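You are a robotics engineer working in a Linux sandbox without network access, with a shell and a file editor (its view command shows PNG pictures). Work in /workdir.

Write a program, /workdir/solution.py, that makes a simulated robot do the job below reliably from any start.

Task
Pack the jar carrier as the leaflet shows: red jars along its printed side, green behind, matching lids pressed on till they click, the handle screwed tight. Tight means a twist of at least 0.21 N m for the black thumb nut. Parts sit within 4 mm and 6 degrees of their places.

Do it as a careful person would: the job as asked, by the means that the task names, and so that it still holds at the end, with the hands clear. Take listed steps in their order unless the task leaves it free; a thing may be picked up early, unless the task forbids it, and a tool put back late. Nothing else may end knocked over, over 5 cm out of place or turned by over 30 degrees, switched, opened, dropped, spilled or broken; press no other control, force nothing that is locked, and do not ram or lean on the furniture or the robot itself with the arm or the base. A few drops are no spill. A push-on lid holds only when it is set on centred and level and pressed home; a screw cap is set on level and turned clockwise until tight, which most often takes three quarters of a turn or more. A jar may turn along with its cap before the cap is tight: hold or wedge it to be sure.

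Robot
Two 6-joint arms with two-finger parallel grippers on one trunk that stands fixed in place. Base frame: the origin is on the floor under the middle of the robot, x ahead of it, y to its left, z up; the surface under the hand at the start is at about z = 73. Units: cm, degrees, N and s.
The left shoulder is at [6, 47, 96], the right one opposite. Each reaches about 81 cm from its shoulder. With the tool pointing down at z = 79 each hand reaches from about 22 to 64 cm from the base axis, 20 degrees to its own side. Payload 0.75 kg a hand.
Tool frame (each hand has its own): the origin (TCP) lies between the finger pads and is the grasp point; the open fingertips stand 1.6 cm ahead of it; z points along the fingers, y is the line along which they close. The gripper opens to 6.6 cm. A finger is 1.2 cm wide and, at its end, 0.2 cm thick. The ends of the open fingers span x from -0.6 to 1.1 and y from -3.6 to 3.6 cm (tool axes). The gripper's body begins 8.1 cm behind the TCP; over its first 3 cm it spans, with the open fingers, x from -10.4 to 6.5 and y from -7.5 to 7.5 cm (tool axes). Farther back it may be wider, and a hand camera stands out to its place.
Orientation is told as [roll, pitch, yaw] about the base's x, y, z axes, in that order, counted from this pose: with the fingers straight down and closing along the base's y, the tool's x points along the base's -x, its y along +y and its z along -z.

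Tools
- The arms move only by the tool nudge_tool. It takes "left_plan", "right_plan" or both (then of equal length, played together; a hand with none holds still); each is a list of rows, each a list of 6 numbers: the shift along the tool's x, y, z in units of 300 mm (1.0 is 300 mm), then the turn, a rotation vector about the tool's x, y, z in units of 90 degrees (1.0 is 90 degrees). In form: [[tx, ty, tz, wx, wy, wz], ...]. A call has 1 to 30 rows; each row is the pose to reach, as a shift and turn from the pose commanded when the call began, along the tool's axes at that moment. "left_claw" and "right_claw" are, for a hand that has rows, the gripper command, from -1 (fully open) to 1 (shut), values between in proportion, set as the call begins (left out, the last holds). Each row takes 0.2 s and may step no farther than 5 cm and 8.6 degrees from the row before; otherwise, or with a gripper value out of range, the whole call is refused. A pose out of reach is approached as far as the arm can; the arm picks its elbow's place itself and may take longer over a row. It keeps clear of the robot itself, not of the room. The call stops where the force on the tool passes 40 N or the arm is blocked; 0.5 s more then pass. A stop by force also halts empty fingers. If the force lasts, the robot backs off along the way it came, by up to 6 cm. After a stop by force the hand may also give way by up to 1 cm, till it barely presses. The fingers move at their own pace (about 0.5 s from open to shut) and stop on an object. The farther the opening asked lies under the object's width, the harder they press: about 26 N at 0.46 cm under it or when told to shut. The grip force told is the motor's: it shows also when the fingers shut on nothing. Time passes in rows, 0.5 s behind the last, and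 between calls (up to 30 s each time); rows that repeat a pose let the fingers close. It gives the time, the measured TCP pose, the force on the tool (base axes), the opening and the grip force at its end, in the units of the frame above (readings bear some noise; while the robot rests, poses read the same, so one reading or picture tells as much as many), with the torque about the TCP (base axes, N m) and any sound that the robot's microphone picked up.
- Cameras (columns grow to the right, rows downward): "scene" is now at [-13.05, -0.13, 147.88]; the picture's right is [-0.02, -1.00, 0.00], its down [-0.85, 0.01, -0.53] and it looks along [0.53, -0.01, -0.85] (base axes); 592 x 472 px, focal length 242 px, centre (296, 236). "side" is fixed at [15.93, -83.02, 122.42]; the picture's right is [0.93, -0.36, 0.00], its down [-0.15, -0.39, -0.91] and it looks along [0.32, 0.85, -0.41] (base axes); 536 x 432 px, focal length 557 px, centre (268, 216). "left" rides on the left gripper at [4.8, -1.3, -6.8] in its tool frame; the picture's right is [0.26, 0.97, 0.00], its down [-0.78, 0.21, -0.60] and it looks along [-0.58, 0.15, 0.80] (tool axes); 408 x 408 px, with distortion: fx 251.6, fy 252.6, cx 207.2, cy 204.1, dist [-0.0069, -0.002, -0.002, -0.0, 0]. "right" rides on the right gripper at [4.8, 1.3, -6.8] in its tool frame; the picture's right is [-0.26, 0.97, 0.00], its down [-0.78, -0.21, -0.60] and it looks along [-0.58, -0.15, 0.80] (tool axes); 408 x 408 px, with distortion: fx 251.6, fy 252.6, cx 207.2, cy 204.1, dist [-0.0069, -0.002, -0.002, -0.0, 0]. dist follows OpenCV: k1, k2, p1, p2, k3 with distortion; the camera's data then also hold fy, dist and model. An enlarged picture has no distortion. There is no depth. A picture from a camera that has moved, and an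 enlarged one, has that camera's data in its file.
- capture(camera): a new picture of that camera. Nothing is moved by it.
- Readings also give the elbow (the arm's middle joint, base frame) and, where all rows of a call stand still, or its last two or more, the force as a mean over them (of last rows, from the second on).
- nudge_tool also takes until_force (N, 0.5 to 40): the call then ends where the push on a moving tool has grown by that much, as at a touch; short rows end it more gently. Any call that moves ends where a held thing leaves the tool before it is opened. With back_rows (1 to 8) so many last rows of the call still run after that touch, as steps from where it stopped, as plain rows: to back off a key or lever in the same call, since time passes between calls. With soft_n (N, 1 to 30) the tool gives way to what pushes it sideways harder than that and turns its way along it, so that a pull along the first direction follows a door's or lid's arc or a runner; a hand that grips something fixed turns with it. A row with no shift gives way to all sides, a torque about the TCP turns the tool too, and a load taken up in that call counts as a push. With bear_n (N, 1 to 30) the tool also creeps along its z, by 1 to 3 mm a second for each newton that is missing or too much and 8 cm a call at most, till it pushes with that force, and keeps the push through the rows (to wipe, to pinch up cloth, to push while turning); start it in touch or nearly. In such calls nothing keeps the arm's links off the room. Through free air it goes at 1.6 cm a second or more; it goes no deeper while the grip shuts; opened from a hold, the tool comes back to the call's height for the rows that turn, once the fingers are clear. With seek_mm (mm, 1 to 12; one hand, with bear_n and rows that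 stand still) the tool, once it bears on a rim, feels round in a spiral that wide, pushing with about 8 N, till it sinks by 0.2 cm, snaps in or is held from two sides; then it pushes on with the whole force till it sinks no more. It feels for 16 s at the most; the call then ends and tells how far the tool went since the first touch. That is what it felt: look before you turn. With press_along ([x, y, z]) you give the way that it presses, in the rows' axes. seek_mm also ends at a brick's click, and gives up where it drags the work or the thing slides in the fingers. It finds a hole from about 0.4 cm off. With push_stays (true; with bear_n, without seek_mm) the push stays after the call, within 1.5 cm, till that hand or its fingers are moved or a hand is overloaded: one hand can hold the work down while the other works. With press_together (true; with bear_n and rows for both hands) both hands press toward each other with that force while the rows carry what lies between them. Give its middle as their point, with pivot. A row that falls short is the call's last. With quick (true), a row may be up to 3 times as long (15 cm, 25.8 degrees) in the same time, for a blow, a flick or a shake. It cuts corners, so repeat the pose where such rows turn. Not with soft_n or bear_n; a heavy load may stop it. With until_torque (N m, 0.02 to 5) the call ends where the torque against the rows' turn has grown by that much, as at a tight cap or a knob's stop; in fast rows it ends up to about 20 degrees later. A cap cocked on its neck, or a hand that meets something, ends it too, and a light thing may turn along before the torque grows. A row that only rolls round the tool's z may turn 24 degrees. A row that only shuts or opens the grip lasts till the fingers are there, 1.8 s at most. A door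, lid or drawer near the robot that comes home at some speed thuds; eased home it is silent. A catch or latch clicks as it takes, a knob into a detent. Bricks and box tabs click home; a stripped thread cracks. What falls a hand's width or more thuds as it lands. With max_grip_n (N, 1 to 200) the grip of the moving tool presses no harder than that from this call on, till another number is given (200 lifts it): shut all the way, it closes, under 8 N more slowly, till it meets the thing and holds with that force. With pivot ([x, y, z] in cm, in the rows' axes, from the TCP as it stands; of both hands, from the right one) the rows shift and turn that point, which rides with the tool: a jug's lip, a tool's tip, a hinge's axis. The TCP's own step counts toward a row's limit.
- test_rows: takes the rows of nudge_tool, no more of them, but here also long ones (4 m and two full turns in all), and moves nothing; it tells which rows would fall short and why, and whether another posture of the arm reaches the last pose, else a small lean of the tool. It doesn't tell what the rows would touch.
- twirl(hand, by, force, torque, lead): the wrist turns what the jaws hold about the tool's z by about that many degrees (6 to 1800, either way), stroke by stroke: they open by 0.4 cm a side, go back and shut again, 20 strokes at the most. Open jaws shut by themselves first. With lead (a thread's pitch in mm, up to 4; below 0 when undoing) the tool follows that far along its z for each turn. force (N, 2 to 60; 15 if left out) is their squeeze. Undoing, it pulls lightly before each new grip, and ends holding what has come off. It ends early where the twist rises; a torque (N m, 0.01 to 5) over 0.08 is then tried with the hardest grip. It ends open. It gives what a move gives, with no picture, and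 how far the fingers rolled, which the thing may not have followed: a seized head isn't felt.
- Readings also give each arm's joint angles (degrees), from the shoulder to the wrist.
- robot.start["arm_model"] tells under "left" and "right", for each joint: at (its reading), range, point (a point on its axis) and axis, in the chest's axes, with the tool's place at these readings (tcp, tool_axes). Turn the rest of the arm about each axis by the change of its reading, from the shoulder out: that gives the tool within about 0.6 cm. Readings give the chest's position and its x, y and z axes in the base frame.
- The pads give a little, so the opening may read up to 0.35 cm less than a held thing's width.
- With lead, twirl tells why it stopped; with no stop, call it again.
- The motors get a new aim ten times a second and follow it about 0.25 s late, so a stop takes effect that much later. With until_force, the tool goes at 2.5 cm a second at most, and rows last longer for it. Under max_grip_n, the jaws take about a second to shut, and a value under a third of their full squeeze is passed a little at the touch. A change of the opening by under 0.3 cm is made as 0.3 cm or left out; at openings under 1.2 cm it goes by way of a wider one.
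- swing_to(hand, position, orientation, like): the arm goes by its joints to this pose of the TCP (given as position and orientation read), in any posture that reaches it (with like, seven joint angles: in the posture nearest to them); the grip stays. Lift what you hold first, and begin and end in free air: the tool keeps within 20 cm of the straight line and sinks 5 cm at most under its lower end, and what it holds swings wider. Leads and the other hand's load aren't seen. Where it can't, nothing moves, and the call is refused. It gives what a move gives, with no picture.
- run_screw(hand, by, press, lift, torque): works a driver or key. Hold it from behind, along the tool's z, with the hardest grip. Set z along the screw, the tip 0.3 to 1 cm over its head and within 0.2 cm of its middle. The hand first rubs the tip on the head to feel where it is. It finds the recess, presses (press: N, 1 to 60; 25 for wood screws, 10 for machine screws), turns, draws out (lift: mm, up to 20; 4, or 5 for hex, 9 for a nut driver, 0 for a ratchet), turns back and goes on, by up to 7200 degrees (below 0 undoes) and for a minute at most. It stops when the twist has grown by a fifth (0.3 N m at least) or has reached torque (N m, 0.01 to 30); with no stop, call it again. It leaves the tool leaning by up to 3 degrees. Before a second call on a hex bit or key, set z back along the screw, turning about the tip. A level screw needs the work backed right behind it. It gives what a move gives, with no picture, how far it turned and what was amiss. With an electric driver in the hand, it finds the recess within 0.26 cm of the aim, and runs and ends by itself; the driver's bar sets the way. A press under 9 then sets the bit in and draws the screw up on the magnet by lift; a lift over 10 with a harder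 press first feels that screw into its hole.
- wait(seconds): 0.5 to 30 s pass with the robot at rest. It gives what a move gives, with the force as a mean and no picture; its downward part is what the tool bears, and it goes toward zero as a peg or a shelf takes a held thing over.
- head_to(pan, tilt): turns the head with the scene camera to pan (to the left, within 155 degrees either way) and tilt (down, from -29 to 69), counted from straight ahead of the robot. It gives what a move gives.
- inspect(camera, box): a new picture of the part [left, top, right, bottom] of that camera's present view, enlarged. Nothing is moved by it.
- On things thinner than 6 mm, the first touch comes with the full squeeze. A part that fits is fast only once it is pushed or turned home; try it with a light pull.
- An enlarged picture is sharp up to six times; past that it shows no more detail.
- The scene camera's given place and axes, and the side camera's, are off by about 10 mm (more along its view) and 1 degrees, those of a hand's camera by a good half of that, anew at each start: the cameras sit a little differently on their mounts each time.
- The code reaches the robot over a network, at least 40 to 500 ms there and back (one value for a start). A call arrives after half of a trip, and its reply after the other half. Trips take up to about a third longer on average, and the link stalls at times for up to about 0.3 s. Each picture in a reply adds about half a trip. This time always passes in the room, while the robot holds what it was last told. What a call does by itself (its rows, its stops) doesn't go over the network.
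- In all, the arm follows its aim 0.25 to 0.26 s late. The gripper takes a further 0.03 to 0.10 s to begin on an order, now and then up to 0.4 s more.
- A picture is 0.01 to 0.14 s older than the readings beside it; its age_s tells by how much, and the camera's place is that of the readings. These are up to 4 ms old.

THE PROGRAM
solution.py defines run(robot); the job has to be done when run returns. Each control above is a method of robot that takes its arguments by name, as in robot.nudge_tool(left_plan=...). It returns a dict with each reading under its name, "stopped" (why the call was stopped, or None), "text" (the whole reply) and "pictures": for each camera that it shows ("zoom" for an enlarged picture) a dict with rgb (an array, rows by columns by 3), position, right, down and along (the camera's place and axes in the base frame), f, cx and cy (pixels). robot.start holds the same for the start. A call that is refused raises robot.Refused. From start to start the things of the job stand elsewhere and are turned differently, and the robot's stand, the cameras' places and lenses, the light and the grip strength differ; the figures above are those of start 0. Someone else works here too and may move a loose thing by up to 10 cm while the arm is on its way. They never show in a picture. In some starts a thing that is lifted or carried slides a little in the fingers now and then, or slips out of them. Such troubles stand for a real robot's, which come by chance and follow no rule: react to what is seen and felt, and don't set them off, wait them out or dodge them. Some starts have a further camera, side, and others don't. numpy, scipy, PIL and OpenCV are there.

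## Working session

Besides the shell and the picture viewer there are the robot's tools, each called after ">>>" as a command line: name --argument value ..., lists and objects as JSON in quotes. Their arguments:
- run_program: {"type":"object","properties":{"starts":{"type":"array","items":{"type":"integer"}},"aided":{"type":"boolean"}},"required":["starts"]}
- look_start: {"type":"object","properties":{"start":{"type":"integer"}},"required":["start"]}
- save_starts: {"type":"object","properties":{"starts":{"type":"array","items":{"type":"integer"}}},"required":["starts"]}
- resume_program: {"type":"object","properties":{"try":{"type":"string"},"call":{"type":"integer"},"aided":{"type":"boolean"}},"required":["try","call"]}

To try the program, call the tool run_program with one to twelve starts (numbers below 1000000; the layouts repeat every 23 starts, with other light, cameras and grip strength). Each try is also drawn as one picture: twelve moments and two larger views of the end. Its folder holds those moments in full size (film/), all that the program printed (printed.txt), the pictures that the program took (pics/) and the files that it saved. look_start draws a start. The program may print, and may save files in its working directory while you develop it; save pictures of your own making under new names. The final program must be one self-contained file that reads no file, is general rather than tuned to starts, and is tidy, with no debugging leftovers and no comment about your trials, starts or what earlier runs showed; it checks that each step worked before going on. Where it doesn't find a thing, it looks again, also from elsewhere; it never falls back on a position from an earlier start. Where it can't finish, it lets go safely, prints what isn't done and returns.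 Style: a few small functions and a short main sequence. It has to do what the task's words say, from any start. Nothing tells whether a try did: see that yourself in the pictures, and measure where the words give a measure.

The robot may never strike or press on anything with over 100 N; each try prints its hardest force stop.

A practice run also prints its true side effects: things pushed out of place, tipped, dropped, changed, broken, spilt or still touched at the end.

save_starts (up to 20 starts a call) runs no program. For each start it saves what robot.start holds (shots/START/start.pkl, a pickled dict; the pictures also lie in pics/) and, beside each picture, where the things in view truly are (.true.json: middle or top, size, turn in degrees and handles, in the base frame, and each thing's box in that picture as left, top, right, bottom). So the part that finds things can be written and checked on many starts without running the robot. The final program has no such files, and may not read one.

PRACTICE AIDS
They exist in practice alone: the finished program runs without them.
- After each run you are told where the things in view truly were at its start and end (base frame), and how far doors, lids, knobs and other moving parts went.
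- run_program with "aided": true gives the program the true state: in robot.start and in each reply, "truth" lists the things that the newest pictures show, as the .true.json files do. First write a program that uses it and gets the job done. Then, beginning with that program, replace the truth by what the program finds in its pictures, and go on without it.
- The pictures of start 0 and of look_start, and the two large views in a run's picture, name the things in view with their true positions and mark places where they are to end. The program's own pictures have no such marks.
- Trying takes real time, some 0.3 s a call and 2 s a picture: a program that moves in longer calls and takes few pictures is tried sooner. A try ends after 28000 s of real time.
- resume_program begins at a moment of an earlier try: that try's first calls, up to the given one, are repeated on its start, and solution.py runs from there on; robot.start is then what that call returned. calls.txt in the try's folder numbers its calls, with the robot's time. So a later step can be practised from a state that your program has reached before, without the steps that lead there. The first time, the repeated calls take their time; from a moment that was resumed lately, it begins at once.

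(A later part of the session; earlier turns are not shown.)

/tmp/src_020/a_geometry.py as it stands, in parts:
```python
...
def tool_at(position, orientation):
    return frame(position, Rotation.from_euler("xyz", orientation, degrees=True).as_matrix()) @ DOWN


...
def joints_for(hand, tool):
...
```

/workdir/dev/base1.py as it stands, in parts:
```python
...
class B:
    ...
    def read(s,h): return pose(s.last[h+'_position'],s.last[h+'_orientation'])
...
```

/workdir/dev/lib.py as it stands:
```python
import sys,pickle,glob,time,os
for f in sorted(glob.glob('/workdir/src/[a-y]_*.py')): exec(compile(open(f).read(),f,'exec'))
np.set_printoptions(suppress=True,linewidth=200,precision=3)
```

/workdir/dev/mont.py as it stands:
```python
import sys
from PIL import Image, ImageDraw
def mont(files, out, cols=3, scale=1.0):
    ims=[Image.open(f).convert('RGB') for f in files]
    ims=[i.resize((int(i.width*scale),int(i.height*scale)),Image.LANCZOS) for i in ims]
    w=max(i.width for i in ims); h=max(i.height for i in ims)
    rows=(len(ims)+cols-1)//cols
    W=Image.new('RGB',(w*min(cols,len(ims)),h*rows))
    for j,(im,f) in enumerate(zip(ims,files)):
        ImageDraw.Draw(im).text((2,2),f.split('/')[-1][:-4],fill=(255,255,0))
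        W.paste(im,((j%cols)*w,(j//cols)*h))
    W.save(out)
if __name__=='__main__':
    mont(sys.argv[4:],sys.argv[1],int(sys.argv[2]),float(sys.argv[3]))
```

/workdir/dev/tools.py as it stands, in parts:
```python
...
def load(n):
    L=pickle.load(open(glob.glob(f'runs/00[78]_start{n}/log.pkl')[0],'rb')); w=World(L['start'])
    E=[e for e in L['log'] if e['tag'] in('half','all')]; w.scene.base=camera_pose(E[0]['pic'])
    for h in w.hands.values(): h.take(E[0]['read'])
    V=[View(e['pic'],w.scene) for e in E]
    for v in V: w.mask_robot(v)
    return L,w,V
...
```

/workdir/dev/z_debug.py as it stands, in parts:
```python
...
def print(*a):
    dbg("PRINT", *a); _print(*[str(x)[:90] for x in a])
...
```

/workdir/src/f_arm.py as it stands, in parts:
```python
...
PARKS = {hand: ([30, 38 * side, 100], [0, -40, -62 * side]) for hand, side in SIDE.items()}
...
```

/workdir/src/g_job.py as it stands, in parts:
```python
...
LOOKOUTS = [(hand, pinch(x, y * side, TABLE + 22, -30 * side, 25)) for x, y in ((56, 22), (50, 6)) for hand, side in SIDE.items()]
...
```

>>> run_program --starts '[5,6,8,15,11,13,16,17,18,19,1,10]' --aided true

```text
start 5: the program ran to its end; ended at 491 s after 282 calls; force stops 0; side effects: none; picture: runs/021_start5/film.png
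truly, at the start (base frame, cm): jar carrier middle [59.0, 9.0, 80.5], turned -90.0 degrees; long divider middle [48.2, -18.2, 75.4], turned -88.0 degrees; short divider middle [41.2, -18.5, 75.4], turned -88.0 degrees; short divider middle [44.7, -18.4, 75.4], turned -88.0 degrees; smooth paste jar middle [45.3, 25.4, 76.4], turned 27.0 degrees; smooth paste jar middle [54.7, 26.5, 76.4], turned -105.0 degrees; smooth paste jar middle [65.2, 26.9, 76.4], turned -89.0 degrees; crunchy paste jar middle [47.0, 33.8, 76.4], turned -104.0 degrees; crunchy paste jar middle [55.1, 35.6, 76.4], turned 96.0 degrees; crunchy paste jar middle [74.8, 31.3, 76.4], turned 113.0 degrees; carrier handle middle [58.0, 41.5, 73.8], turned 0.0 degrees; red jar lid middle [56.7, -7.3, 73.7], turned -87.0 degrees; red jar lid middle [55.1, -16.1, 73.7], turned 148.0 degrees; red jar lid middle [58.5, -26.1, 73.7], turned -104.0 degrees; green jar lid middle [66.2, -10.3, 73.7], turned -112.0 degrees; green jar lid middle [65.6, -18.3, 73.7], turned -1.0 degrees
truly, at the end (base frame, cm): jar carrier middle [44.7, 2.2, 80.5], turned -87.0 degrees; long divider middle [44.6, 2.1, 75.6], turned -87.0 degrees; short divider middle [44.4, 5.3, 75.6], turned -177.0 degrees; short divider middle [44.8, -1.3, 75.6], turned -176.0 degrees; smooth paste jar middle [45.3, 25.4, 76.4], turned 27.0 degrees; smooth paste jar middle [54.7, 26.5, 76.4], turned -105.0 degrees; smooth paste jar middle [65.2, 26.9, 76.4], turned -89.0 degrees; crunchy paste jar middle [48.5, -4.2, 77.2], turned -147.0 degrees; crunchy paste jar middle [48.0, 2.3, 77.2], turned 38.0 degrees; crunchy paste jar middle [46.5, 36.4, 75.5], turned 96.0 degrees; carrier handle middle [58.0, 41.5, 73.8], turned 0.0 degrees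; red jar lid middle [59.8, -11.3, 73.7], turned -87.0 degrees; red jar lid middle [55.1, -16.1, 73.7], turned 148.0 degrees; red jar lid middle [58.5, -26.1, 73.7], turned -104.0 degrees; green jar lid middle [66.2, -10.3, 73.7], turned -112.0 degrees; green jar lid middle [65.6, -18.3, 73.7], turned -1.0 degrees
Looking again: the green jar did not stay where it was put
Looking again: a pose was out of reach
Looking again: a pose was out of reach
Looking again: a pose was out of reach
Looking again: a pose was out of reach
Looking again: a pose was out of reach
Looking again: a pose was out of reach
Giving up: the green jar could not be packed
Not done: green jar, red jar, red jar, red jar, green lid, green lid, green lid, red lid, 
calls 282 sim 490.9 real 851

start 6: the program ran to its end; ended at 1119 s after 653 calls; force stops 0; side effects: none; picture: runs/021_start6/film.png
truly, at the start (base frame, cm): jar carrier middle [53.5, -1.7, 80.5], turned -97.0 degrees; long divider middle [47.1, -30.3, 75.4], turned -78.0 degrees; short divider middle [40.3, -31.7, 75.4], turned -78.0 degrees; short divider middle [43.7, -31.0, 75.4], turned -78.0 degrees; smooth paste jar middle [38.5, 10.8, 76.4], turned -59.0 degrees; smooth paste jar middle [49.1, 17.4, 76.4], turned -87.0 degrees; smooth paste jar middle [60.5, 15.3, 76.4], turned -71.0 degrees; crunchy paste jar middle [38.5, 21.7, 76.4], turned -99.0 degrees; crunchy paste jar middle [49.0, 24.6, 76.4], turned -83.0 degrees; crunchy paste jar middle [59.8, 25.6, 76.4], turned -98.0 degrees; carrier handle middle [53.0, 31.5, 73.8], turned 0.0 degrees; red jar lid middle [54.6, -19.5, 73.7], turned -96.0 degrees; red jar lid middle [54.0, -26.6, 73.7], turned -90.0 degrees; red jar lid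 middle [54.9, -35.4, 73.7], turned -90.0 degrees; green jar lid middle [62.5, -18.3, 73.7], turned -90.0 degrees; green jar lid middle [71.5, -27.7, 73.7], turned -86.0 degrees
truly, at the end (base frame, cm): jar carrier middle [42.6, 1.2, 80.5], turned -97.0 degrees; long divider middle [42.6, 1.2, 75.6], turned -97.0 degrees; short divider middle [42.2, -2.1, 75.6], turned -7.0 degrees; short divider middle [43.0, 4.4, 75.6], turned -7.0 degrees; smooth paste jar middle [38.5, -5.0, 77.2], turned -50.0 degrees; smooth paste jar middle [39.5, 1.7, 77.2], turned -64.0 degrees; smooth paste jar middle [40.4, 8.3, 77.2], turned -32.0 degrees; crunchy paste jar middle [45.0, -5.8, 77.2], turned -136.0 degrees; crunchy paste jar middle [46.0, 1.0, 77.2], turned -106.0 degrees; crunchy paste jar middle [46.9, 7.4, 77.2], turned -135.0 degrees; carrier handle middle [42.7, 1.2, 85.6], turned -97.0 degrees; red jar lid middle [38.5, -5.0, 80.3], turned -178.0 degrees; red jar lid middle [39.5, 1.7, 80.3], turned -82.0 degrees; red jar lid middle [40.4, 8.3, 80.3], turned 24.0 degrees; green jar lid middle [46.0, 1.0, 80.3], turned -7.0 degrees; green jar lid middle [46.9, 7.4, 80.3], turned -48.0 degrees
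The carrier is packed.
calls 653 sim 1118.7 real 1955

start 8: the program ran to its end; ended at 1148 s after 684 calls; force stops 0; side effects: none; picture: runs/021_start8/film.png
truly, at the start (base frame, cm): jar carrier middle [52.9, -5.2, 80.5], turned -92.0 degrees; long divider middle [46.9, -35.2, 75.4], turned -98.0 degrees; short divider middle [40.0, -34.3, 75.4], turned -98.0 degrees; short divider middle [43.4, -34.8, 75.4], turned -98.0 degrees; smooth paste jar middle [42.1, 12.6, 76.4], turned -85.0 degrees; smooth paste jar middle [53.5, 12.5, 76.4], turned -10.0 degrees; smooth paste jar middle [61.5, 11.1, 76.4], turned -101.0 degrees; crunchy paste jar middle [39.0, 20.6, 76.4], turned -79.0 degrees; crunchy paste jar middle [52.9, 20.2, 76.4], turned -83.0 degrees; crunchy paste jar middle [72.2, 15.9, 76.4], turned -59.0 degrees; carrier handle middle [58.4, 26.4, 73.8], turned 2.0 degrees; red jar lid middle [52.3, -21.5, 73.7], turned -86.0 degrees; red jar lid middle [54.7, -30.3, 73.7], turned -84.0 degrees; red jar lid middle [55.4, -40.3, 73.7], turned -105.0 degrees; green jar lid middle [62.3, -21.7, 73.7], turned -91.0 degrees; green jar lid middle [63.6, -31.7, 73.7], turned -82.0 degrees
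truly, at the end (base frame, cm): jar carrier middle [41.1, -0.9, 80.5], turned -94.0 degrees; long divider middle [41.1, -1.0, 75.6], turned -94.0 degrees; short divider middle [41.4, 2.3, 75.6], turned 176.0 degrees; short divider middle [40.9, -4.3, 75.6], turned 176.0 degrees; smooth paste jar middle [37.4, -7.5, 77.2], turned -108.0 degrees; smooth paste jar middle [38.0, -0.7, 77.2], turned -44.0 degrees; smooth paste jar middle [38.5, 5.8, 77.2], turned -75.0 degrees; crunchy paste jar middle [44.0, -7.8, 77.2], turned -128.0 degrees; crunchy paste jar middle [44.5, -1.3, 77.2], turned -103.0 degrees; crunchy paste jar middle [45.1, 5.5, 77.2], turned -77.0 degrees; carrier handle middle [41.1, -1.0, 85.6], turned -94.0 degrees; red jar lid middle [37.4, -7.5, 80.3], turned -150.0 degrees; red jar lid middle [38.0, -0.7, 80.3], turned -59.0 degrees; red jar lid middle [38.5, 5.8, 80.3], turned -3.0 degrees; green jar lid middle [44.5, -1.3, 80.3], turned -35.0 degrees; green jar lid middle [45.1, 5.5, 80.3], turned 4.0 degrees
The carrier is packed.
calls 684 sim 1147.5 real 2019

start 15: the program ran to its end; ended at 857 s after 509 calls; force stops 0; side effects: none; picture: runs/021_start15/film.png
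truly, at the start (base frame, cm): jar carrier middle [56.7, 7.8, 80.5], turned -89.0 degrees; long divider middle [43.8, -7.5, 75.4], turned -72.0 degrees; short divider middle [37.1, -9.7, 75.4], turned -72.0 degrees; short divider middle [40.5, -8.6, 75.4], turned -72.0 degrees; smooth paste jar middle [44.3, 25.1, 76.4], turned -115.0 degrees; smooth paste jar middle [54.8, 24.7, 76.4], turned -91.0 degrees; smooth paste jar middle [62.9, 25.2, 76.4], turned -85.0 degrees; crunchy paste jar middle [41.3, 33.7, 76.4], turned -74.0 degrees; crunchy paste jar middle [52.0, 34.1, 76.4], turned -111.0 degrees; crunchy paste jar middle [61.3, 35.8, 76.4], turned -78.0 degrees; carrier handle middle [55.6, 42.0, 73.8], turned 1.0 degrees; red jar lid middle [52.5, -9.7, 73.7], turned -87.0 degrees; red jar lid middle [52.5, -17.4, 73.7], turned -101.0 degrees; red jar lid middle [55.0, -25.9, 73.7], turned -70.0 degrees; green jar lid middle [61.5, -8.4, 73.7], turned -99.0 degrees; green jar lid middle [61.1, -16.2, 73.7], turned -85.0 degrees
truly, at the end (base frame, cm): jar carrier middle [45.0, 18.2, 80.5], turned -89.0 degrees; long divider middle [45.0, 18.1, 75.6], turned -89.0 degrees; short divider middle [44.9, 21.3, 75.6], turned 1.0 degrees; short divider middle [45.1, 14.7, 75.6], turned 1.0 degrees; smooth paste jar middle [41.7, 18.0, 77.2], turned -159.0 degrees; smooth paste jar middle [41.8, 11.5, 77.2], turned -75.0 degrees; smooth paste jar middle [41.7, 24.7, 77.2], turned -99.0 degrees; crunchy paste jar middle [48.1, 25.0, 77.2], turned 47.0 degrees; crunchy paste jar middle [48.5, 18.2, 77.2], turned 130.0 degrees; crunchy paste jar middle [48.4, 11.5, 77.2], turned 178.0 degrees; carrier handle middle [55.6, 42.0, 73.8], turned 1.0 degrees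; red jar lid middle [52.5, -9.7, 73.7], turned -87.0 degrees; red jar lid middle [52.5, -17.4, 73.7], turned -101.0 degrees; red jar lid middle [55.0, -25.9, 73.7], turned -70.0 degrees; green jar lid middle [48.4, 11.5, 80.3], turned -67.0 degrees; green jar lid middle [48.5, 18.2, 80.3], turned -8.0 degrees
Looking again: the nut is not where it was
Looking again: a pose was out of reach
Looking again: a pose was out of reach
Looking again: a pose was out of reach
Looking again: a pose was out of reach
Looking again: a pose was out of reach
Looking again: a pose was out of reach
Looking again: a pose was out of reach
Giving up: the red lid could not be packed
Not done: red lid, red lid, red lid, handle, nut, nut
calls 509 sim 857.0 real 1450

start 11: the program ran to its end; ended at 1313 s after 694 calls; force stops 0; side effects: none; picture: runs/021_start11/film.png
truly, at the start (base frame, cm): jar carrier middle [57.0, 7.7, 80.5], turned -93.0 degrees; long divider middle [43.6, -14.9, 75.4], turned -90.0 degrees; short divider middle [36.6, -14.9, 75.4], turned -90.0 degrees; short divider middle [40.1, -14.9, 75.4], turned -90.0 degrees; smooth paste jar middle [39.7, 17.8, 76.4], turned -79.0 degrees; smooth paste jar middle [53.0, 26.8, 76.4], turned -89.0 degrees; smooth paste jar middle [61.2, 25.3, 76.4], turned -91.0 degrees; crunchy paste jar middle [45.9, 29.8, 76.4], turned -102.0 degrees; crunchy paste jar middle [54.3, 33.7, 76.4], turned -88.0 degrees; crunchy paste jar middle [71.0, 34.7, 76.4], turned -167.0 degrees; carrier handle middle [52.1, 41.0, 73.8], turned 3.0 degrees; red jar lid middle [44.3, 0.2, 73.7], turned -112.0 degrees; red jar lid middle [50.3, -12.3, 73.7], turned -89.0 degrees; red jar lid middle [54.1, -26.2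, 73.7], turned 173.0 degrees; green jar lid middle [61.5, -9.7, 73.7], turned -92.0 degrees; green jar lid middle [62.9, -17.1, 73.7], turned -95.0 degrees
truly, at the end (base frame, cm): jar carrier middle [39.8, 4.0, 80.5], turned -93.0 degrees; long divider middle [39.8, 3.9, 75.6], turned -94.0 degrees; short divider middle [40.0, 7.2, 75.6], turned -4.0 degrees; short divider middle [39.5, 0.5, 75.6], turned 178.0 degrees; smooth paste jar middle [36.1, -2.6, 77.2], turned -80.0 degrees; smooth paste jar middle [36.5, 4.4, 77.2], turned -108.0 degrees; smooth paste jar middle [37.1, 10.9, 77.2], turned -93.0 degrees; crunchy paste jar middle [42.8, -2.8, 77.2], turned -143.0 degrees; crunchy paste jar middle [43.2, 3.8, 77.2], turned -91.0 degrees; crunchy paste jar middle [43.7, 10.4, 77.2], turned -63.0 degrees; carrier handle middle [39.7, 4.1, 85.6], turned -93.0 degrees; red jar lid middle [36.1, -2.6, 80.3], turned -175.0 degrees; red jar lid middle [36.5, 4.4, 80.3], turned -122.0 degrees; red jar lid middle [37.1, 10.9, 80.3], turned -69.0 degrees; green jar lid middle [43.2, 3.8, 80.3], turned -49.0 degrees; green jar lid middle [43.7, 10.4, 80.3], turned -53.0 degrees
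Looking again: the red jar is not where it was
The carrier is packed.
calls 694 sim 1312.6 real 2116

start 13: the program ran to its end; ended at 1285 s after 701 calls; force stops 0; side effects: none; picture: runs/021_start13/film.png
truly, at the start (base frame, cm): jar carrier middle [52.1, 10.4, 80.5], turned -91.0 degrees; long divider middle [44.0, -13.9, 75.4], turned -69.0 degrees; short divider middle [37.5, -16.3, 75.4], turned -69.0 degrees; short divider middle [40.7, -15.1, 75.4], turned -69.0 degrees; smooth paste jar middle [38.7, 20.5, 76.4], turned -67.0 degrees; smooth paste jar middle [49.4, 27.1, 76.4], turned -82.0 degrees; smooth paste jar middle [64.2, 21.8, 76.4], turned -99.0 degrees; crunchy paste jar middle [38.2, 35.3, 76.4], turned -91.0 degrees; crunchy paste jar middle [51.0, 34.7, 76.4], turned -104.0 degrees; crunchy paste jar middle [68.1, 35.6, 76.4], turned -72.0 degrees; carrier handle middle [53.0, 41.5, 73.8], turned 0.0 degrees; red jar lid middle [55.4, -8.3, 73.7], turned -83.0 degrees; red jar lid middle [52.4, -16.7, 73.7], turned -85.0 degrees; red jar lid middle [52.8, -25.4, 73.7], turned -69.0 degrees; green jar lid middle [63.2, -8.1, 73.7], turned -100.0 degrees; green jar lid middle [60.5, -15.8, 73.7], turned -91.0 degrees
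truly, at the end (base frame, cm): jar carrier middle [39.5, 4.7, 80.5], turned -86.0 degrees; long divider middle [39.5, 4.8, 75.6], turned -86.0 degrees; short divider middle [39.3, 8.1, 75.6], turned -176.0 degrees; short divider middle [39.7, 1.5, 75.6], turned -177.0 degrees; smooth paste jar middle [36.3, 4.6, 77.2], turned -77.0 degrees; smooth paste jar middle [37.0, -2.2, 77.2], turned -92.0 degrees; smooth paste jar middle [35.8, 11.0, 77.2], turned -110.0 degrees; crunchy paste jar middle [43.6, -1.6, 77.2], turned -161.0 degrees; crunchy paste jar middle [43.0, 5.0, 77.2], turned 156.0 degrees; crunchy paste jar middle [42.4, 11.6, 77.2], turned 23.0 degrees; carrier handle middle [39.5, 4.7, 85.6], turned -86.0 degrees; red jar lid middle [35.8, 11.0, 80.3], turned -94.0 degrees; red jar lid middle [37.0, -2.2, 80.3], turned -140.0 degrees; red jar lid middle [36.3, 4.6, 80.3], turned -64.0 degrees; green jar lid middle [42.4, 11.6, 80.3], turned -35.0 degrees; green jar lid middle [43.6, -1.6, 80.3], turned -117.0 degrees
Looking again: the short divider is not where it was
Looking again: the red jar is not where it was
Looking again: the fingers did not close on the green lid
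Looking again: the fingers did not close on the green lid
Looking again: the hand met something
Looking again: the carrier is not where it was
Looking again: the carrier is not where it was
Looking again: the carrier is not where it was
Looking again: the carrier is not where it was
Looking again: the carrier is not where it was
Looking again: the carrier is not where it was
Looking again: the carrier is not where it was
Giving up: the nut could not be packed
Not done: nut
calls 701 sim 1285.1 real 2170

start 16: the program ran to its end; ended at 1406 s after 747 calls; force stops 0; side effects: none; picture: runs/021_start16/film.png
truly, at the start (base frame, cm): jar carrier middle [50.6, -1.4, 80.5], turned -82.0 degrees; long divider middle [44.3, -25.0, 75.4], turned -108.0 degrees; short divider middle [37.7, -22.8, 75.4], turned -108.0 degrees; short divider middle [41.0, -23.9, 75.4], turned -108.0 degrees; smooth paste jar middle [41.3, 16.9, 76.4], turned -103.0 degrees; smooth paste jar middle [53.7, 15.2, 76.4], turned -86.0 degrees; smooth paste jar middle [63.6, 8.3, 76.4], turned -93.0 degrees; crunchy paste jar middle [42.7, 24.9, 76.4], turned -89.0 degrees; crunchy paste jar middle [50.9, 24.7, 76.4], turned 89.0 degrees; crunchy paste jar middle [58.2, 22.5, 76.4], turned -94.0 degrees; carrier handle middle [53.3, 31.5, 73.8], turned -2.0 degrees; red jar lid middle [53.7, -19.8, 73.7], turned -89.0 degrees; red jar lid middle [54.2, -27.2, 73.7], turned -86.0 degrees; red jar lid middle [55.6, -34.3, 73.7], turned 2.0 degrees; green jar lid middle [61.6, -19.0, 73.7], turned 68.0 degrees; green jar lid middle [63.6, -26.9, 73.7], turned -95.0 degrees
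truly, at the end (base frame, cm): jar carrier middle [41.3, -1.7, 80.5], turned -85.0 degrees; long divider middle [41.3, -1.8, 75.6], turned -85.0 degrees; short divider middle [41.0, 1.5, 75.6], turned -176.0 degrees; short divider middle [41.6, -5.1, 75.6], turned -167.0 degrees; smooth paste jar middle [38.5, -8.6, 77.2], turned -99.0 degrees; smooth paste jar middle [38.1, -2.0, 77.2], turned -95.0 degrees; smooth paste jar middle [37.3, 4.7, 77.2], turned -88.0 degrees; crunchy paste jar middle [44.7, -1.4, 77.2], turned -99.0 degrees; crunchy paste jar middle [43.9, 5.3, 77.2], turned 79.0 degrees; crunchy paste jar middle [45.2, -7.9, 77.2], turned -117.0 degrees; carrier handle middle [41.3, -1.8, 85.6], turned -85.0 degrees; red jar lid middle [38.5, -8.6, 80.3], turned -175.0 degrees; red jar lid middle [38.1, -2.0, 80.3], turned -95.0 degrees; red jar lid middle [37.3, 4.7, 80.3], turned 23.0 degrees; green jar lid middle [45.2, -7.9, 80.3], turned 12.0 degrees; green jar lid middle [44.7, -1.4, 80.3], turned -60.0 degrees
Looking again: the green jar is not where it was
The carrier is packed.
calls 747 sim 1405.3 real 2286

start 17: the program ran to its end; ended at 735 s after 398 calls; force stops 0; side effects: none; picture: runs/021_start17/film.png
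truly, at the start (base frame, cm): jar carrier middle [52.9, -1.9, 80.5], turned -86.0 degrees; long divider middle [48.0, -30.3, 75.4], turned -89.0 degrees; short divider middle [41.0, -30.4, 75.4], turned -89.0 degrees; short divider middle [44.5, -30.3, 75.4], turned -89.0 degrees; smooth paste jar middle [44.1, 14.2, 76.4], turned -88.0 degrees; smooth paste jar middle [51.3, 15.9, 76.4], turned 4.0 degrees; smooth paste jar middle [58.8, 16.4, 76.4], turned -89.0 degrees; crunchy paste jar middle [39.9, 24.1, 76.4], turned -76.0 degrees; crunchy paste jar middle [50.0, 23.8, 76.4], turned -75.0 degrees; crunchy paste jar middle [70.9, 20.5, 76.4], turned -69.0 degrees; carrier handle middle [51.8, 31.4, 73.8], turned 0.0 degrees; red jar lid middle [54.2, -18.4, 73.7], turned -90.0 degrees; red jar lid middle [55.2, -27.0, 73.7], turned -93.0 degrees; red jar lid middle [54.1, -36.6, 73.7], turned -84.0 degrees; green jar lid middle [62.5, -18.3, 73.7], turned -90.0 degrees; green jar lid middle [62.5, -26.6, 73.7], turned -90.0 degrees
truly, at the end (base frame, cm): jar carrier middle [40.4, -2.1, 80.5], turned -87.0 degrees; long divider middle [40.4, -2.1, 75.6], turned -87.0 degrees; short divider middle [40.3, 1.1, 75.6], turned -177.0 degrees; short divider middle [40.7, -5.5, 75.6], turned -177.0 degrees; smooth paste jar middle [44.1, 14.2, 76.4], turned -88.0 degrees; smooth paste jar middle [51.3, 15.9, 76.4], turned 4.0 degrees; smooth paste jar middle [58.8, 16.4, 76.4], turned -89.0 degrees; crunchy paste jar middle [35.6, 18.4, 75.5], turned 10.0 degrees; crunchy paste jar middle [44.0, -8.4, 77.2], turned -87.0 degrees; crunchy paste jar middle [43.7, -2.1, 77.2], turned -22.0 degrees; carrier handle middle [51.8, 31.4, 73.8], turned 0.0 degrees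; red jar lid middle [54.2, -18.4, 73.7], turned -90.0 degrees; red jar lid middle [55.2, -27.0, 73.7], turned -93.0 degrees; red jar lid middle [54.1, -36.6, 73.7], turned -84.0 degrees; green jar lid middle [62.5, -18.3, 73.7], turned -90.0 degrees; green jar lid middle [62.5, -26.6, 73.7], turned -90.0 degrees
Looking again: the nut is not where it was
Looking again: no loose green jar is to be seen
Looking again: no loose green jar is to be seen
Looking again: no loose green jar is to be seen
Looking again: no loose green jar is to be seen
Looking again: no loose green jar is to be seen
Looking again: no loose green jar is to be seen
Looking again: no loose green jar is to be seen
Giving up: the green jar could not be packed
Not done: green jar, red jar, red jar, red jar, green lid, green lid, green lid, red lid, 
calls 398 sim 735.4 real 1299

start 18: the program ran to its end; ended at 1213 s after 719 calls; force stops 0; side effects: none; picture: runs/021_start18/film.png
truly, at the start (base frame, cm): jar carrier middle [55.6, 0.3, 80.5], turned -86.0 degrees; long divider middle [44.9, -30.4, 75.4], turned -107.0 degrees; short divider middle [38.2, -28.3, 75.4], turned -107.0 degrees; short divider middle [41.6, -29.4, 75.4], turned -107.0 degrees; smooth paste jar middle [45.8, 17.1, 76.4], turned 15.0 degrees; smooth paste jar middle [52.9, 16.2, 76.4], turned -90.0 degrees; smooth paste jar middle [60.4, 17.7, 76.4], turned -93.0 degrees; crunchy paste jar middle [38.1, 24.6, 76.4], turned -82.0 degrees; crunchy paste jar middle [51.7, 26.2, 76.4], turned -90.0 degrees; crunchy paste jar middle [62.5, 25.7, 76.4], turned -91.0 degrees; carrier handle middle [53.0, 31.5, 73.8], turned 0.0 degrees; red jar lid middle [54.3, -17.5, 73.7], turned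 -85.0 degrees; red jar lid middle [53.4, -27.3, 73.7], turned -69.0 degrees; red jar lid middle [52.8, -35.6, 73.7], turned -80.0 degrees; green jar lid middle [64.0, -19.1, 73.7], turned -89.0 degrees; green jar lid middle [62.9, -27.6, 73.7], turned -81.0 degrees
truly, at the end (base frame, cm): jar carrier middle [39.7, -0.1, 80.5], turned -85.0 degrees; long divider middle [39.6, -0.1, 75.6], turned -84.0 degrees; short divider middle [39.4, 3.2, 75.6], turned -174.0 degrees; short divider middle [40.0, -3.4, 75.6], turned -174.0 degrees; smooth paste jar middle [36.4, -0.4, 77.2], turned 51.0 degrees; smooth paste jar middle [37.0, -7.0, 77.2], turned -114.0 degrees; smooth paste jar middle [35.8, 6.2, 77.2], turned 2.0 degrees; crunchy paste jar middle [43.7, -6.4, 77.2], turned -137.0 degrees; crunchy paste jar middle [42.3, 6.9, 77.2], turned -84.0 degrees; crunchy paste jar middle [43.0, 0.2, 77.2], turned -132.0 degrees; carrier handle middle [39.6, 0.0, 85.6], turned -85.0 degrees; red jar lid middle [35.8, 6.2, 80.3], turned -79.0 degrees; red jar lid middle [37.0, -7.0, 80.3], turned -124.0 degrees; red jar lid middle [36.4, -0.4, 80.3], turned -73.0 degrees; green jar lid middle [43.0, 0.2, 80.3], turned 22.0 degrees; green jar lid middle [43.7, -6.4, 80.3], turned -136.0 degrees
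The carrier is packed.
calls 719 sim 1213.3 real 2087

start 19: the program ran to its end; ended at 1237 s after 729 calls; force stops 0; side effects: none; picture: runs/021_start19/film.png
truly, at the start (base frame, cm): jar carrier middle [52.7, -0.4, 80.5], turned -85.0 degrees; long divider middle [43.5, -27.0, 75.4], turned -59.0 degrees; short divider middle [37.6, -30.6, 75.4], turned -59.0 degrees; short divider middle [40.6, -28.8, 75.4], turned -59.0 degrees; smooth paste jar middle [38.9, 8.3, 76.4], turned -80.0 degrees; smooth paste jar middle [43.6, 16.4, 76.4], turned -67.0 degrees; smooth paste jar middle [58.9, 16.8, 76.4], turned -99.0 degrees; crunchy paste jar middle [43.7, 25.2, 76.4], turned -116.0 degrees; crunchy paste jar middle [53.4, 24.5, 76.4], turned -95.0 degrees; crunchy paste jar middle [61.5, 25.9, 76.4], turned -87.0 degrees; carrier handle middle [53.0, 31.5, 73.8], turned 0.0 degrees; red jar lid middle [55.2, -18.6, 73.7], turned -80.0 degrees; red jar lid middle [53.7, -27.0, 73.7], turned -86.0 degrees; red jar lid middle [55.4, -36.8, 73.7], turned -83.0 degrees; green jar lid middle [62.5, -18.3, 73.7], turned -90.0 degrees; green jar lid middle [66.3, -26.5, 73.7], turned -106.0 degrees
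truly, at the end (base frame, cm): jar carrier middle [40.3, -0.5, 80.5], turned -86.0 degrees; long divider middle [40.3, -0.4, 75.6], turned 94.0 degrees; short divider middle [40.5, -3.7, 75.6], turned 4.0 degrees; short divider middle [40.1, 2.9, 75.6], turned 4.0 degrees; smooth paste jar middle [37.0, -0.6, 77.2], turned -65.0 degrees; smooth paste jar middle [36.6, 5.9, 77.2], turned 57.0 degrees; smooth paste jar middle [37.5, -7.4, 77.2], turned -111.0 degrees; crunchy paste jar middle [43.8, -0.2, 77.2], turned 172.0 degrees; crunchy paste jar middle [44.2, -6.8, 77.2], turned -151.0 degrees; crunchy paste jar middle [43.2, 6.5, 77.2], turned -113.0 degrees; carrier handle middle [40.3, -0.4, 85.6], turned -86.0 degrees; red jar lid middle [37.0, -0.6, 80.3], turned -76.0 degrees; red jar lid middle [37.5, -7.4, 80.3], turned -143.0 degrees; red jar lid middle [36.6, 5.9, 80.3], turned 41.0 degrees; green jar lid middle [43.8, -0.2, 80.3], turned 3.0 degrees; green jar lid middle [44.2, -6.8, 80.3], turned -84.0 degrees
Looking again: the fingers did not close on the green lid
Looking again: stopped in row 5 (left hand): the held thing left the tool; the commanded p
The carrier is packed.
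calls 729 sim 1236.3 real 2022

start 1: the program ran to its end; ended at 872 s after 462 calls; force stops 0; side effects: none; picture: runs/021_start1/film.png
truly, at the start (base frame, cm): jar carrier middle [57.3, 3.9, 80.5], turned -91.0 degrees; long divider middle [42.0, -23.2, 75.4], turned -86.0 degrees; short divider middle [35.0, -23.7, 75.4], turned -86.0 degrees; short divider middle [38.5, -23.4, 75.4], turned -86.0 degrees; smooth paste jar middle [41.4, 16.2, 76.4], turned -115.0 degrees; smooth paste jar middle [52.3, 20.3, 76.4], turned -95.0 degrees; smooth paste jar middle [63.6, 20.7, 76.4], turned -98.0 degrees; crunchy paste jar middle [41.7, 27.9, 76.4], turned -123.0 degrees; crunchy paste jar middle [51.0, 28.9, 76.4], turned -82.0 degrees; crunchy paste jar middle [69.2, 30.1, 76.4], turned -73.0 degrees; carrier handle middle [51.0, 34.9, 73.8], turned 2.0 degrees; red jar lid middle [52.2, -13.1, 73.7], turned -83.0 degrees; red jar lid middle [49.5, -20.3, 73.7], turned -87.0 degrees; red jar lid middle [53.8, -27.6, 73.7], turned -89.0 degrees; green jar lid middle [63.0, -13.2, 73.7], turned 24.0 degrees; green jar lid middle [65.8, -22.4, 73.7], turned -100.0 degrees
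truly, at the end (base frame, cm): jar carrier middle [42.3, -0.1, 80.5], turned -86.0 degrees; long divider middle [42.4, -0.1, 75.6], turned -86.0 degrees; short divider middle [42.1, 3.2, 75.6], turned -176.0 degrees; short divider middle [42.7, -3.4, 75.6], turned -176.0 degrees; smooth paste jar middle [39.1, -0.3, 77.2], turned -100.0 degrees; smooth paste jar middle [39.6, -7.0, 77.2], turned -105.0 degrees; smooth paste jar middle [60.6, 14.1, 75.5], turned -26.0 degrees; crunchy paste jar middle [45.7, 0.2, 77.2], turned -135.0 degrees; crunchy paste jar middle [46.1, -6.5, 77.2], turned -134.0 degrees; crunchy paste jar middle [45.1, 6.8, 77.2], turned -40.0 degrees; carrier handle middle [51.0, 34.9, 73.8], turned 2.0 degrees; red jar lid middle [54.9, -17.5, 73.7], turned -142.0 degrees; red jar lid middle [49.5, -20.3, 73.7], turned -87.0 degrees; red jar lid middle [53.8, -27.6, 73.7], turned -89.0 degrees; green jar lid middle [63.0, -13.2, 73.7], turned 24.0 degrees; green jar lid middle [65.8, -22.4, 73.7], turned -100.0 degrees
Looking again: a pose was out of reach
Looking again: a pose was out of reach
Looking again: a pose was out of reach
Looking again: stopped in row 11 (left hand): the held thing left the tool; the commanded 
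Looking again: no loose red jar is to be seen
Looking again: no loose red jar is to be seen
Looking again: no loose red jar is to be seen
Looking again: no loose red jar is to be seen
Looking again: no loose red jar is to be seen
Looking again: no loose red jar is to be seen
Giving up: the red jar could not be packed
Not done: red jar, green lid, green lid, green lid, red lid, red lid, red lid, handle, nut
calls 462 sim 871.8 real 1362

start 10: the program did not end by itself; ended at 8 s after 7 calls; force stops 0; side effects: none; picture: runs/021_start10/film.png
truly, at the start (base frame, cm): jar carrier middle [54.3, -1.5, 80.5], turned -91.0 degrees; long divider middle [45.0, -28.3, 75.4], turned -91.0 degrees; short divider middle [38.0, -28.1, 75.4], turned -91.0 degrees; short divider middle [41.5, -28.2, 75.4], turned -91.0 degrees; smooth paste jar middle [40.0, 3.4, 76.4], turned -57.0 degrees; smooth paste jar middle [50.4, 16.6, 76.4], turned 114.0 degrees; smooth paste jar middle [60.5, 14.6, 76.4], turned -95.0 degrees; crunchy paste jar middle [39.9, 23.9, 76.4], turned -95.0 degrees; crunchy paste jar middle [50.4, 25.7, 76.4], turned -91.0 degrees; crunchy paste jar middle [63.1, 25.2, 76.4], turned 177.0 degrees; carrier handle middle [53.0, 31.5, 73.8], turned 0.0 degrees; red jar lid middle [55.5, -17.5, 73.7], turned -91.0 degrees; red jar lid middle [51.9, -27.2, 73.7], turned -92.0 degrees; red jar lid middle [51.9, -35.7, 73.7], turned -100.0 degrees; green jar lid middle [62.5, -18.3, 73.7], turned -90.0 degrees; green jar lid middle [60.6, -26.9, 73.7], turned -88.0 degrees
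truly, at the end (base frame, cm): jar carrier middle [54.3, -1.5, 80.5], turned -91.0 degrees; long divider middle [45.0, -28.3, 75.4], turned -91.0 degrees; short divider middle [38.0, -28.1, 75.4], turned -91.0 degrees; short divider middle [41.5, -28.2, 75.4], turned -91.0 degrees; smooth paste jar middle [40.0, 3.4, 76.4], turned -57.0 degrees; smooth paste jar middle [50.4, 16.6, 76.4], turned 114.0 degrees; smooth paste jar middle [60.5, 14.6, 76.4], turned -95.0 degrees; crunchy paste jar middle [39.9, 23.9, 76.4], turned -95.0 degrees; crunchy paste jar middle [50.4, 25.7, 76.4], turned -91.0 degrees; crunchy paste jar middle [63.1, 25.2, 76.4], turned 177.0 degrees; carrier handle middle [53.0, 31.5, 73.8], turned 0.0 degrees; red jar lid middle [55.5, -17.5, 73.7], turned -91.0 degrees; red jar lid middle [51.9, -27.2, 73.7], turned -92.0 degrees; red jar lid middle [51.9, -35.7, 73.7], turned -100.0 degrees; green jar lid middle [62.5, -18.3, 73.7], turned -90.0 degrees; green jar lid middle [60.6, -26.9, 73.7], turned -88.0 degrees
```

```bash
cd /workdir; tail -n 3 runs/021_start10/log.txt | cut -c1-700; cat runs/021_start10/printed.txt | tail -n 5 | cut -c1-300; for s in 5 15 1; do echo "== $s"; grep -m1 -B4 -A1 "out of reach" runs/021_start$s/log.txt | cut -c1-250; grep "TEXT.*out of reach" runs/021_start$s/log.txt | cut -c1-220 | sed -n 2,3p; done; echo == 5; grep -m1 -B16 "did not stay" runs/021_start5/log.txt | cut -c1-190
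```

```text
== 5
 246  444.6 FIND_THINGS
 249  444.6   look#113 scene mean 0.91 n20 red jar 0.91 d[0. 0. 0.]; red jar 0.86 d[-0.02  0.02 -0.  ]; green jar 0.91 d[-0.01  0.02  0.01] LOW green jar:0.31
 249  444.6   look#114 scene mean 0.94 n19 red jar 0.92 d[-0.  0.  0.]; red jar 0.87 d[-0.  0. -0.]; green jar 0.91 d[-0.  0.  0.] 
 249  444.6 SURVEY lacking ['jar']
 250  449.5    TEXT nudge_tool left hand out of reach, approached as far as the arm can: row 8 (row 8: joint 4 at its end (1 is at the shoulder); short by 3.7 cm and 6.0 degrees)
 250  449.5 PRINT Looking again: a pose was out of reach
 256  457.2    TEXT nudge_tool left hand out of reach, approached as far as the arm can: row 8 (row 8: joint 4 at its end (1 is at the shoulder); short by 3.5 cm and 6.0 degrees)
 262  464.7    TEXT nudge_tool left hand out of reach, approached as far as the arm can: row 8 (row 8: joint 4 at its end (1 is at the shoulder); short by 3.6 cm and 6.0 degrees)
== 15
 469  790.5    FAULTS [0.38 0.42 0.29 0.3  0.3  0.53 0.17 0.42 0.33 0.34 0.29 0.53]
 469  790.5 STEP 12 red lid
 469  790.5 PICK red lid right at [ 52.17 -17.41] cost 6.7 lean 38 tcp [-0.5  0.   1.9]
 470  794.9  move l [7] to [ 30.  38. 100.] lean 40 err [-0.14 -0.09  0.28] 1.2 dq [-0.47 -1.03  0.11  0.35 -0.29 -0.01] F [2.2, -0.5, 1.1] w 6.11
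 471  797.9    TEXT nudge_tool right hand out of reach, approached as far as the arm can: row 9 (row 9: the arm can't take that pose from this posture; short by 0.9 cm and 1.0 degrees)
 471  797.9 PRINT Looking again: a pose was out of reach
 477  807.6    TEXT nudge_tool right hand out of reach, approached as far as the arm can: row 9 (row 9: the arm can't take that pose from this posture; short by 0.9 cm and 1.0 degrees)
 483  816.7    TEXT nudge_tool right hand out of reach, approached as far as the arm can: row 9 (row 9: the arm can't take that pose from this posture; short by 0.9 cm and 1.0 degrees)
== 1
 213  412.6   look#101 left mean 0.84 n2 green jar 0.72 d[ 0.01  0.02 -0.01] 
 214  416.2  move l [1, 7] to [68.88 30.09 78.6 ] lean 43 err [0.04 0.   0.1 ] 0.1 dq [ 0.02  0.07 -0.36  0.23  0.31 -0.24] F [-4.0, -0.1, 0.7] w 6.38
 215  417.8  grip l (0,) w 4.9 f 31.6 F [-1.7, 0.4, 1.5]
 215  417.8 PUT_ON_TABLE [49. 28. 73.]
 216  420.8    TEXT nudge_tool left hand out of reach, approached as far as the arm can: row 9 (row 9: the arm can't take that pose from this posture; short by 0.6 cm and 2.0 degrees)
 216  420.8 PRINT Looking again: a pose was out of reach
 243  465.7    TEXT nudge_tool left hand out of reach, approached as far as the arm can: row 4 (row 4: joint 6 at its end (1 is at the shoulder); short by 0.5 cm and 1.0 degrees)
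 275  519.3    TEXT nudge_tool left hand out of reach, approached as far as the arm can: row 1 (row 1: the arm can't take that pose from this posture; short by 0.6 cm and 4.0 degrees)
== 5
 232  418.1   look#107 left mean 0.82 n1 green jar 0.82 d[-0.03  0.02  0.01] 
 233  420.4  move l [1, 2] to [74.87 30.79 81.79] lean 38 err [-0.04 -0.1   0.09] 0.3 dq [-0.17 -0.24  0.27  0.44 -0.14 -0.32] F [1.2, -0.3, 0.1] w 6.37
 234  420.4   look#108 left mean 0.80 n1 green jar 0.80 d[-0.01  0.01  0.01] 
 235  423.5  move l [1, 6] to [74.86 30.8  79.04] lean 38 err [ 0.02  0.01 -0.02] 0.2 dq [-0.03  0.11 -0.21  0.26  0.08 -0.14] F [-5.8, 1.4, 1.8] w 6.37
 236  424.9  grip l (0,) w 4.89 f 32.3 F [-5.7, -0.1, 1.8]
 236  424.9 PUT_ON_TABLE [39. 34. 73.]
 237  431.0  move l [4, 15, 3] to [38.53 34.12 81.03] lean 38 err [-0.56  0.3  -0.02] 1.1 dq [-0.08 -0.85  0.63 -2.9  -1.13  2.75] F [-1.5, 0.7, 8.0] w 4.89
 238  431.0   look#109 scene mean 0.94 n4 green jar -1.00 d[0.03 0.04 0.05] tilt 1.2 
 239  431.0   look#110 left mean 0.85 n4 green jar 0.89 d[ 0.07 -0.04 -0.07] tilt 0.7 
 240  434.4  move l [2, 4] to [38.48 34.13 79.07] lean 38 err [ 1.4  -0.33  1.78] 3.4 dq [ 0.28 -2.12 -1.02 -0.75  0.3   1.02] F [-1.3, 1.8, 25.0] w 4.89
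 241  435.7  press l 3 err [ 1.44 -0.32  1.75] 3.6 dq [ 0.23 -1.97 -1.   -0.93  0.69  0.69] F [1.5, 1.2, 28.8] T [-0.04, -0.06, 0.01] w 4.89
 241  435.7 RELEASE
 242  437.2  grip l (5.89,) w 5.88 f 0.0 F [0.3, 1.5, 0.7]
 243  439.3  move l [6] to [37.67 34.53 82.9 ] lean 35 err [-0.47 -0.07 -0.22] 1.3 dq [-0.05 -0.16  0.21 -2.19 -1.16  2.21] F [-0.2, -0.1, -1.0] w 5.88
 244  439.3   look#111 scene mean 0.77 n4 green jar 0.26 d[ 0.  0. -0.] LOW green jar:0.26
 245  439.3   look#112 left mean 0.64 n6 green jar 0.17 d[-0.03  0.    0.  ] LOW green jar:0.17 nut:0.34
 245  439.3 PRINT Looking again: the green jar did not stay where it was put
```

```bash
cd /workdir && cat > /tmp/j.py <<'E'
exec(open('dev/tools.py').read())
np.set_printoptions(suppress=True,precision=0,linewidth=200)
print('park',joints_for('left',tool_at(*PARKS['left'])),'look',[joints_for(h,p) for h,p in LOOKOUTS[::2]])
for d in sorted(glob.glob('runs/021_*')):
    M=[]; f=open(d+'/moves.pkl','rb')
    while True:
        try: M.append(pickle.load(f))
        except Exception: break
    if not M: continue
    Q=np.array([m['q'] for m in M]); R=np.array([m['qr'] for m in M]); k=Q[:,4].argmin()
    print(d[9:],'j5 min',Q[k],R[k],'n<20',(Q[:,4]<20).sum(),'|j4| max',np.abs(Q[:,3]).max().round())
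E
python3 /tmp/j.py; grep "PUT_ON_TABLE" runs/021_start5/log.txt;  python3 dev/mont.py /tmp/m.png 3 0.5 runs/021_start5/o109_scene.jpg runs/021_start5/o110_left.jpg runs/021_start5/o111_scene.jpg
```

```text
park [   7. -110.  128.  -43.   63.   87.] look [array([-26., -54.,  66.,  -2.,  53.,   5.]), array([-45., -45.,  50.,   7.,  61., -17.])]
start1 j5 min [ -32.  -66.  123. -134.    4.  140.] [  32.   12.    0.  134.  133.    4. -139.] n<20 9 |j4| max 169.0
start11 j5 min [-22. -56. 108. -10.  15.  22.] [ 22.  22.   0. 119.  10.  15. -22.] n<20 3 |j4| max 48.0
start13 j5 min [-25. -66. 126.  39.  12. -63.] [ 25.  13.   0. 138. -39.  12.  64.] n<20 4 |j4| max 57.0
start15 j5 min [-36. -59. 114.  44.  14. -65.] [ 36.  20.   0. 125. -44.  14.  65.] n<20 6 |j4| max 45.0
start16 j5 min [-39. -53. 105. -16.  11.  17.] [ 39.  26.   0. 116.  16.  11. -17.] n<20 4 |j4| max 47.0
start17 j5 min [-21. -46.  91. -38.  30.  70.] [ 21.  32.   0. 102.  38.  30. -70.] n<20 0 |j4| max 49.0
start18 j5 min [-42. -59. 118.  63.  16. -80.] [ 42.  20.   0. 129. -63.  16.  80.] n<20 3 |j4| max 63.0
start19 j5 min [ 30. -26.  61. -20.  22.  30.] [ 30.  53.   0.  72. -20.  22.  30.] n<20 0 |j4| max 43.0
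start5 j5 min [ 29. -54. 118.   5.   4.  -9.] [ 29.  25.   0. 129.   5.   4.  -9.] n<20 11 |j4| max 163.0
start6 j5 min [-37. -59. 117. -36.   6.  48.] [ 37.  20.   0. 128.  36.   6. -47.] n<20 4 |j4| max 43.0
start8 j5 min [ -47.  -57.  116.   84.   16. -112.] [ 47.  22.   0. 128. -84.  16. 112.] n<20 8 |j4| max 138.0
  22   47.5 PUT_ON_TABLE [ 40. -28.  73.]
  39   79.6 PUT_ON_TABLE [39. 34. 73.]
  55  108.5 PUT_ON_TABLE [ 60. -12.  73.]
 236  424.9 PUT_ON_TABLE [39. 34. 73.]
```

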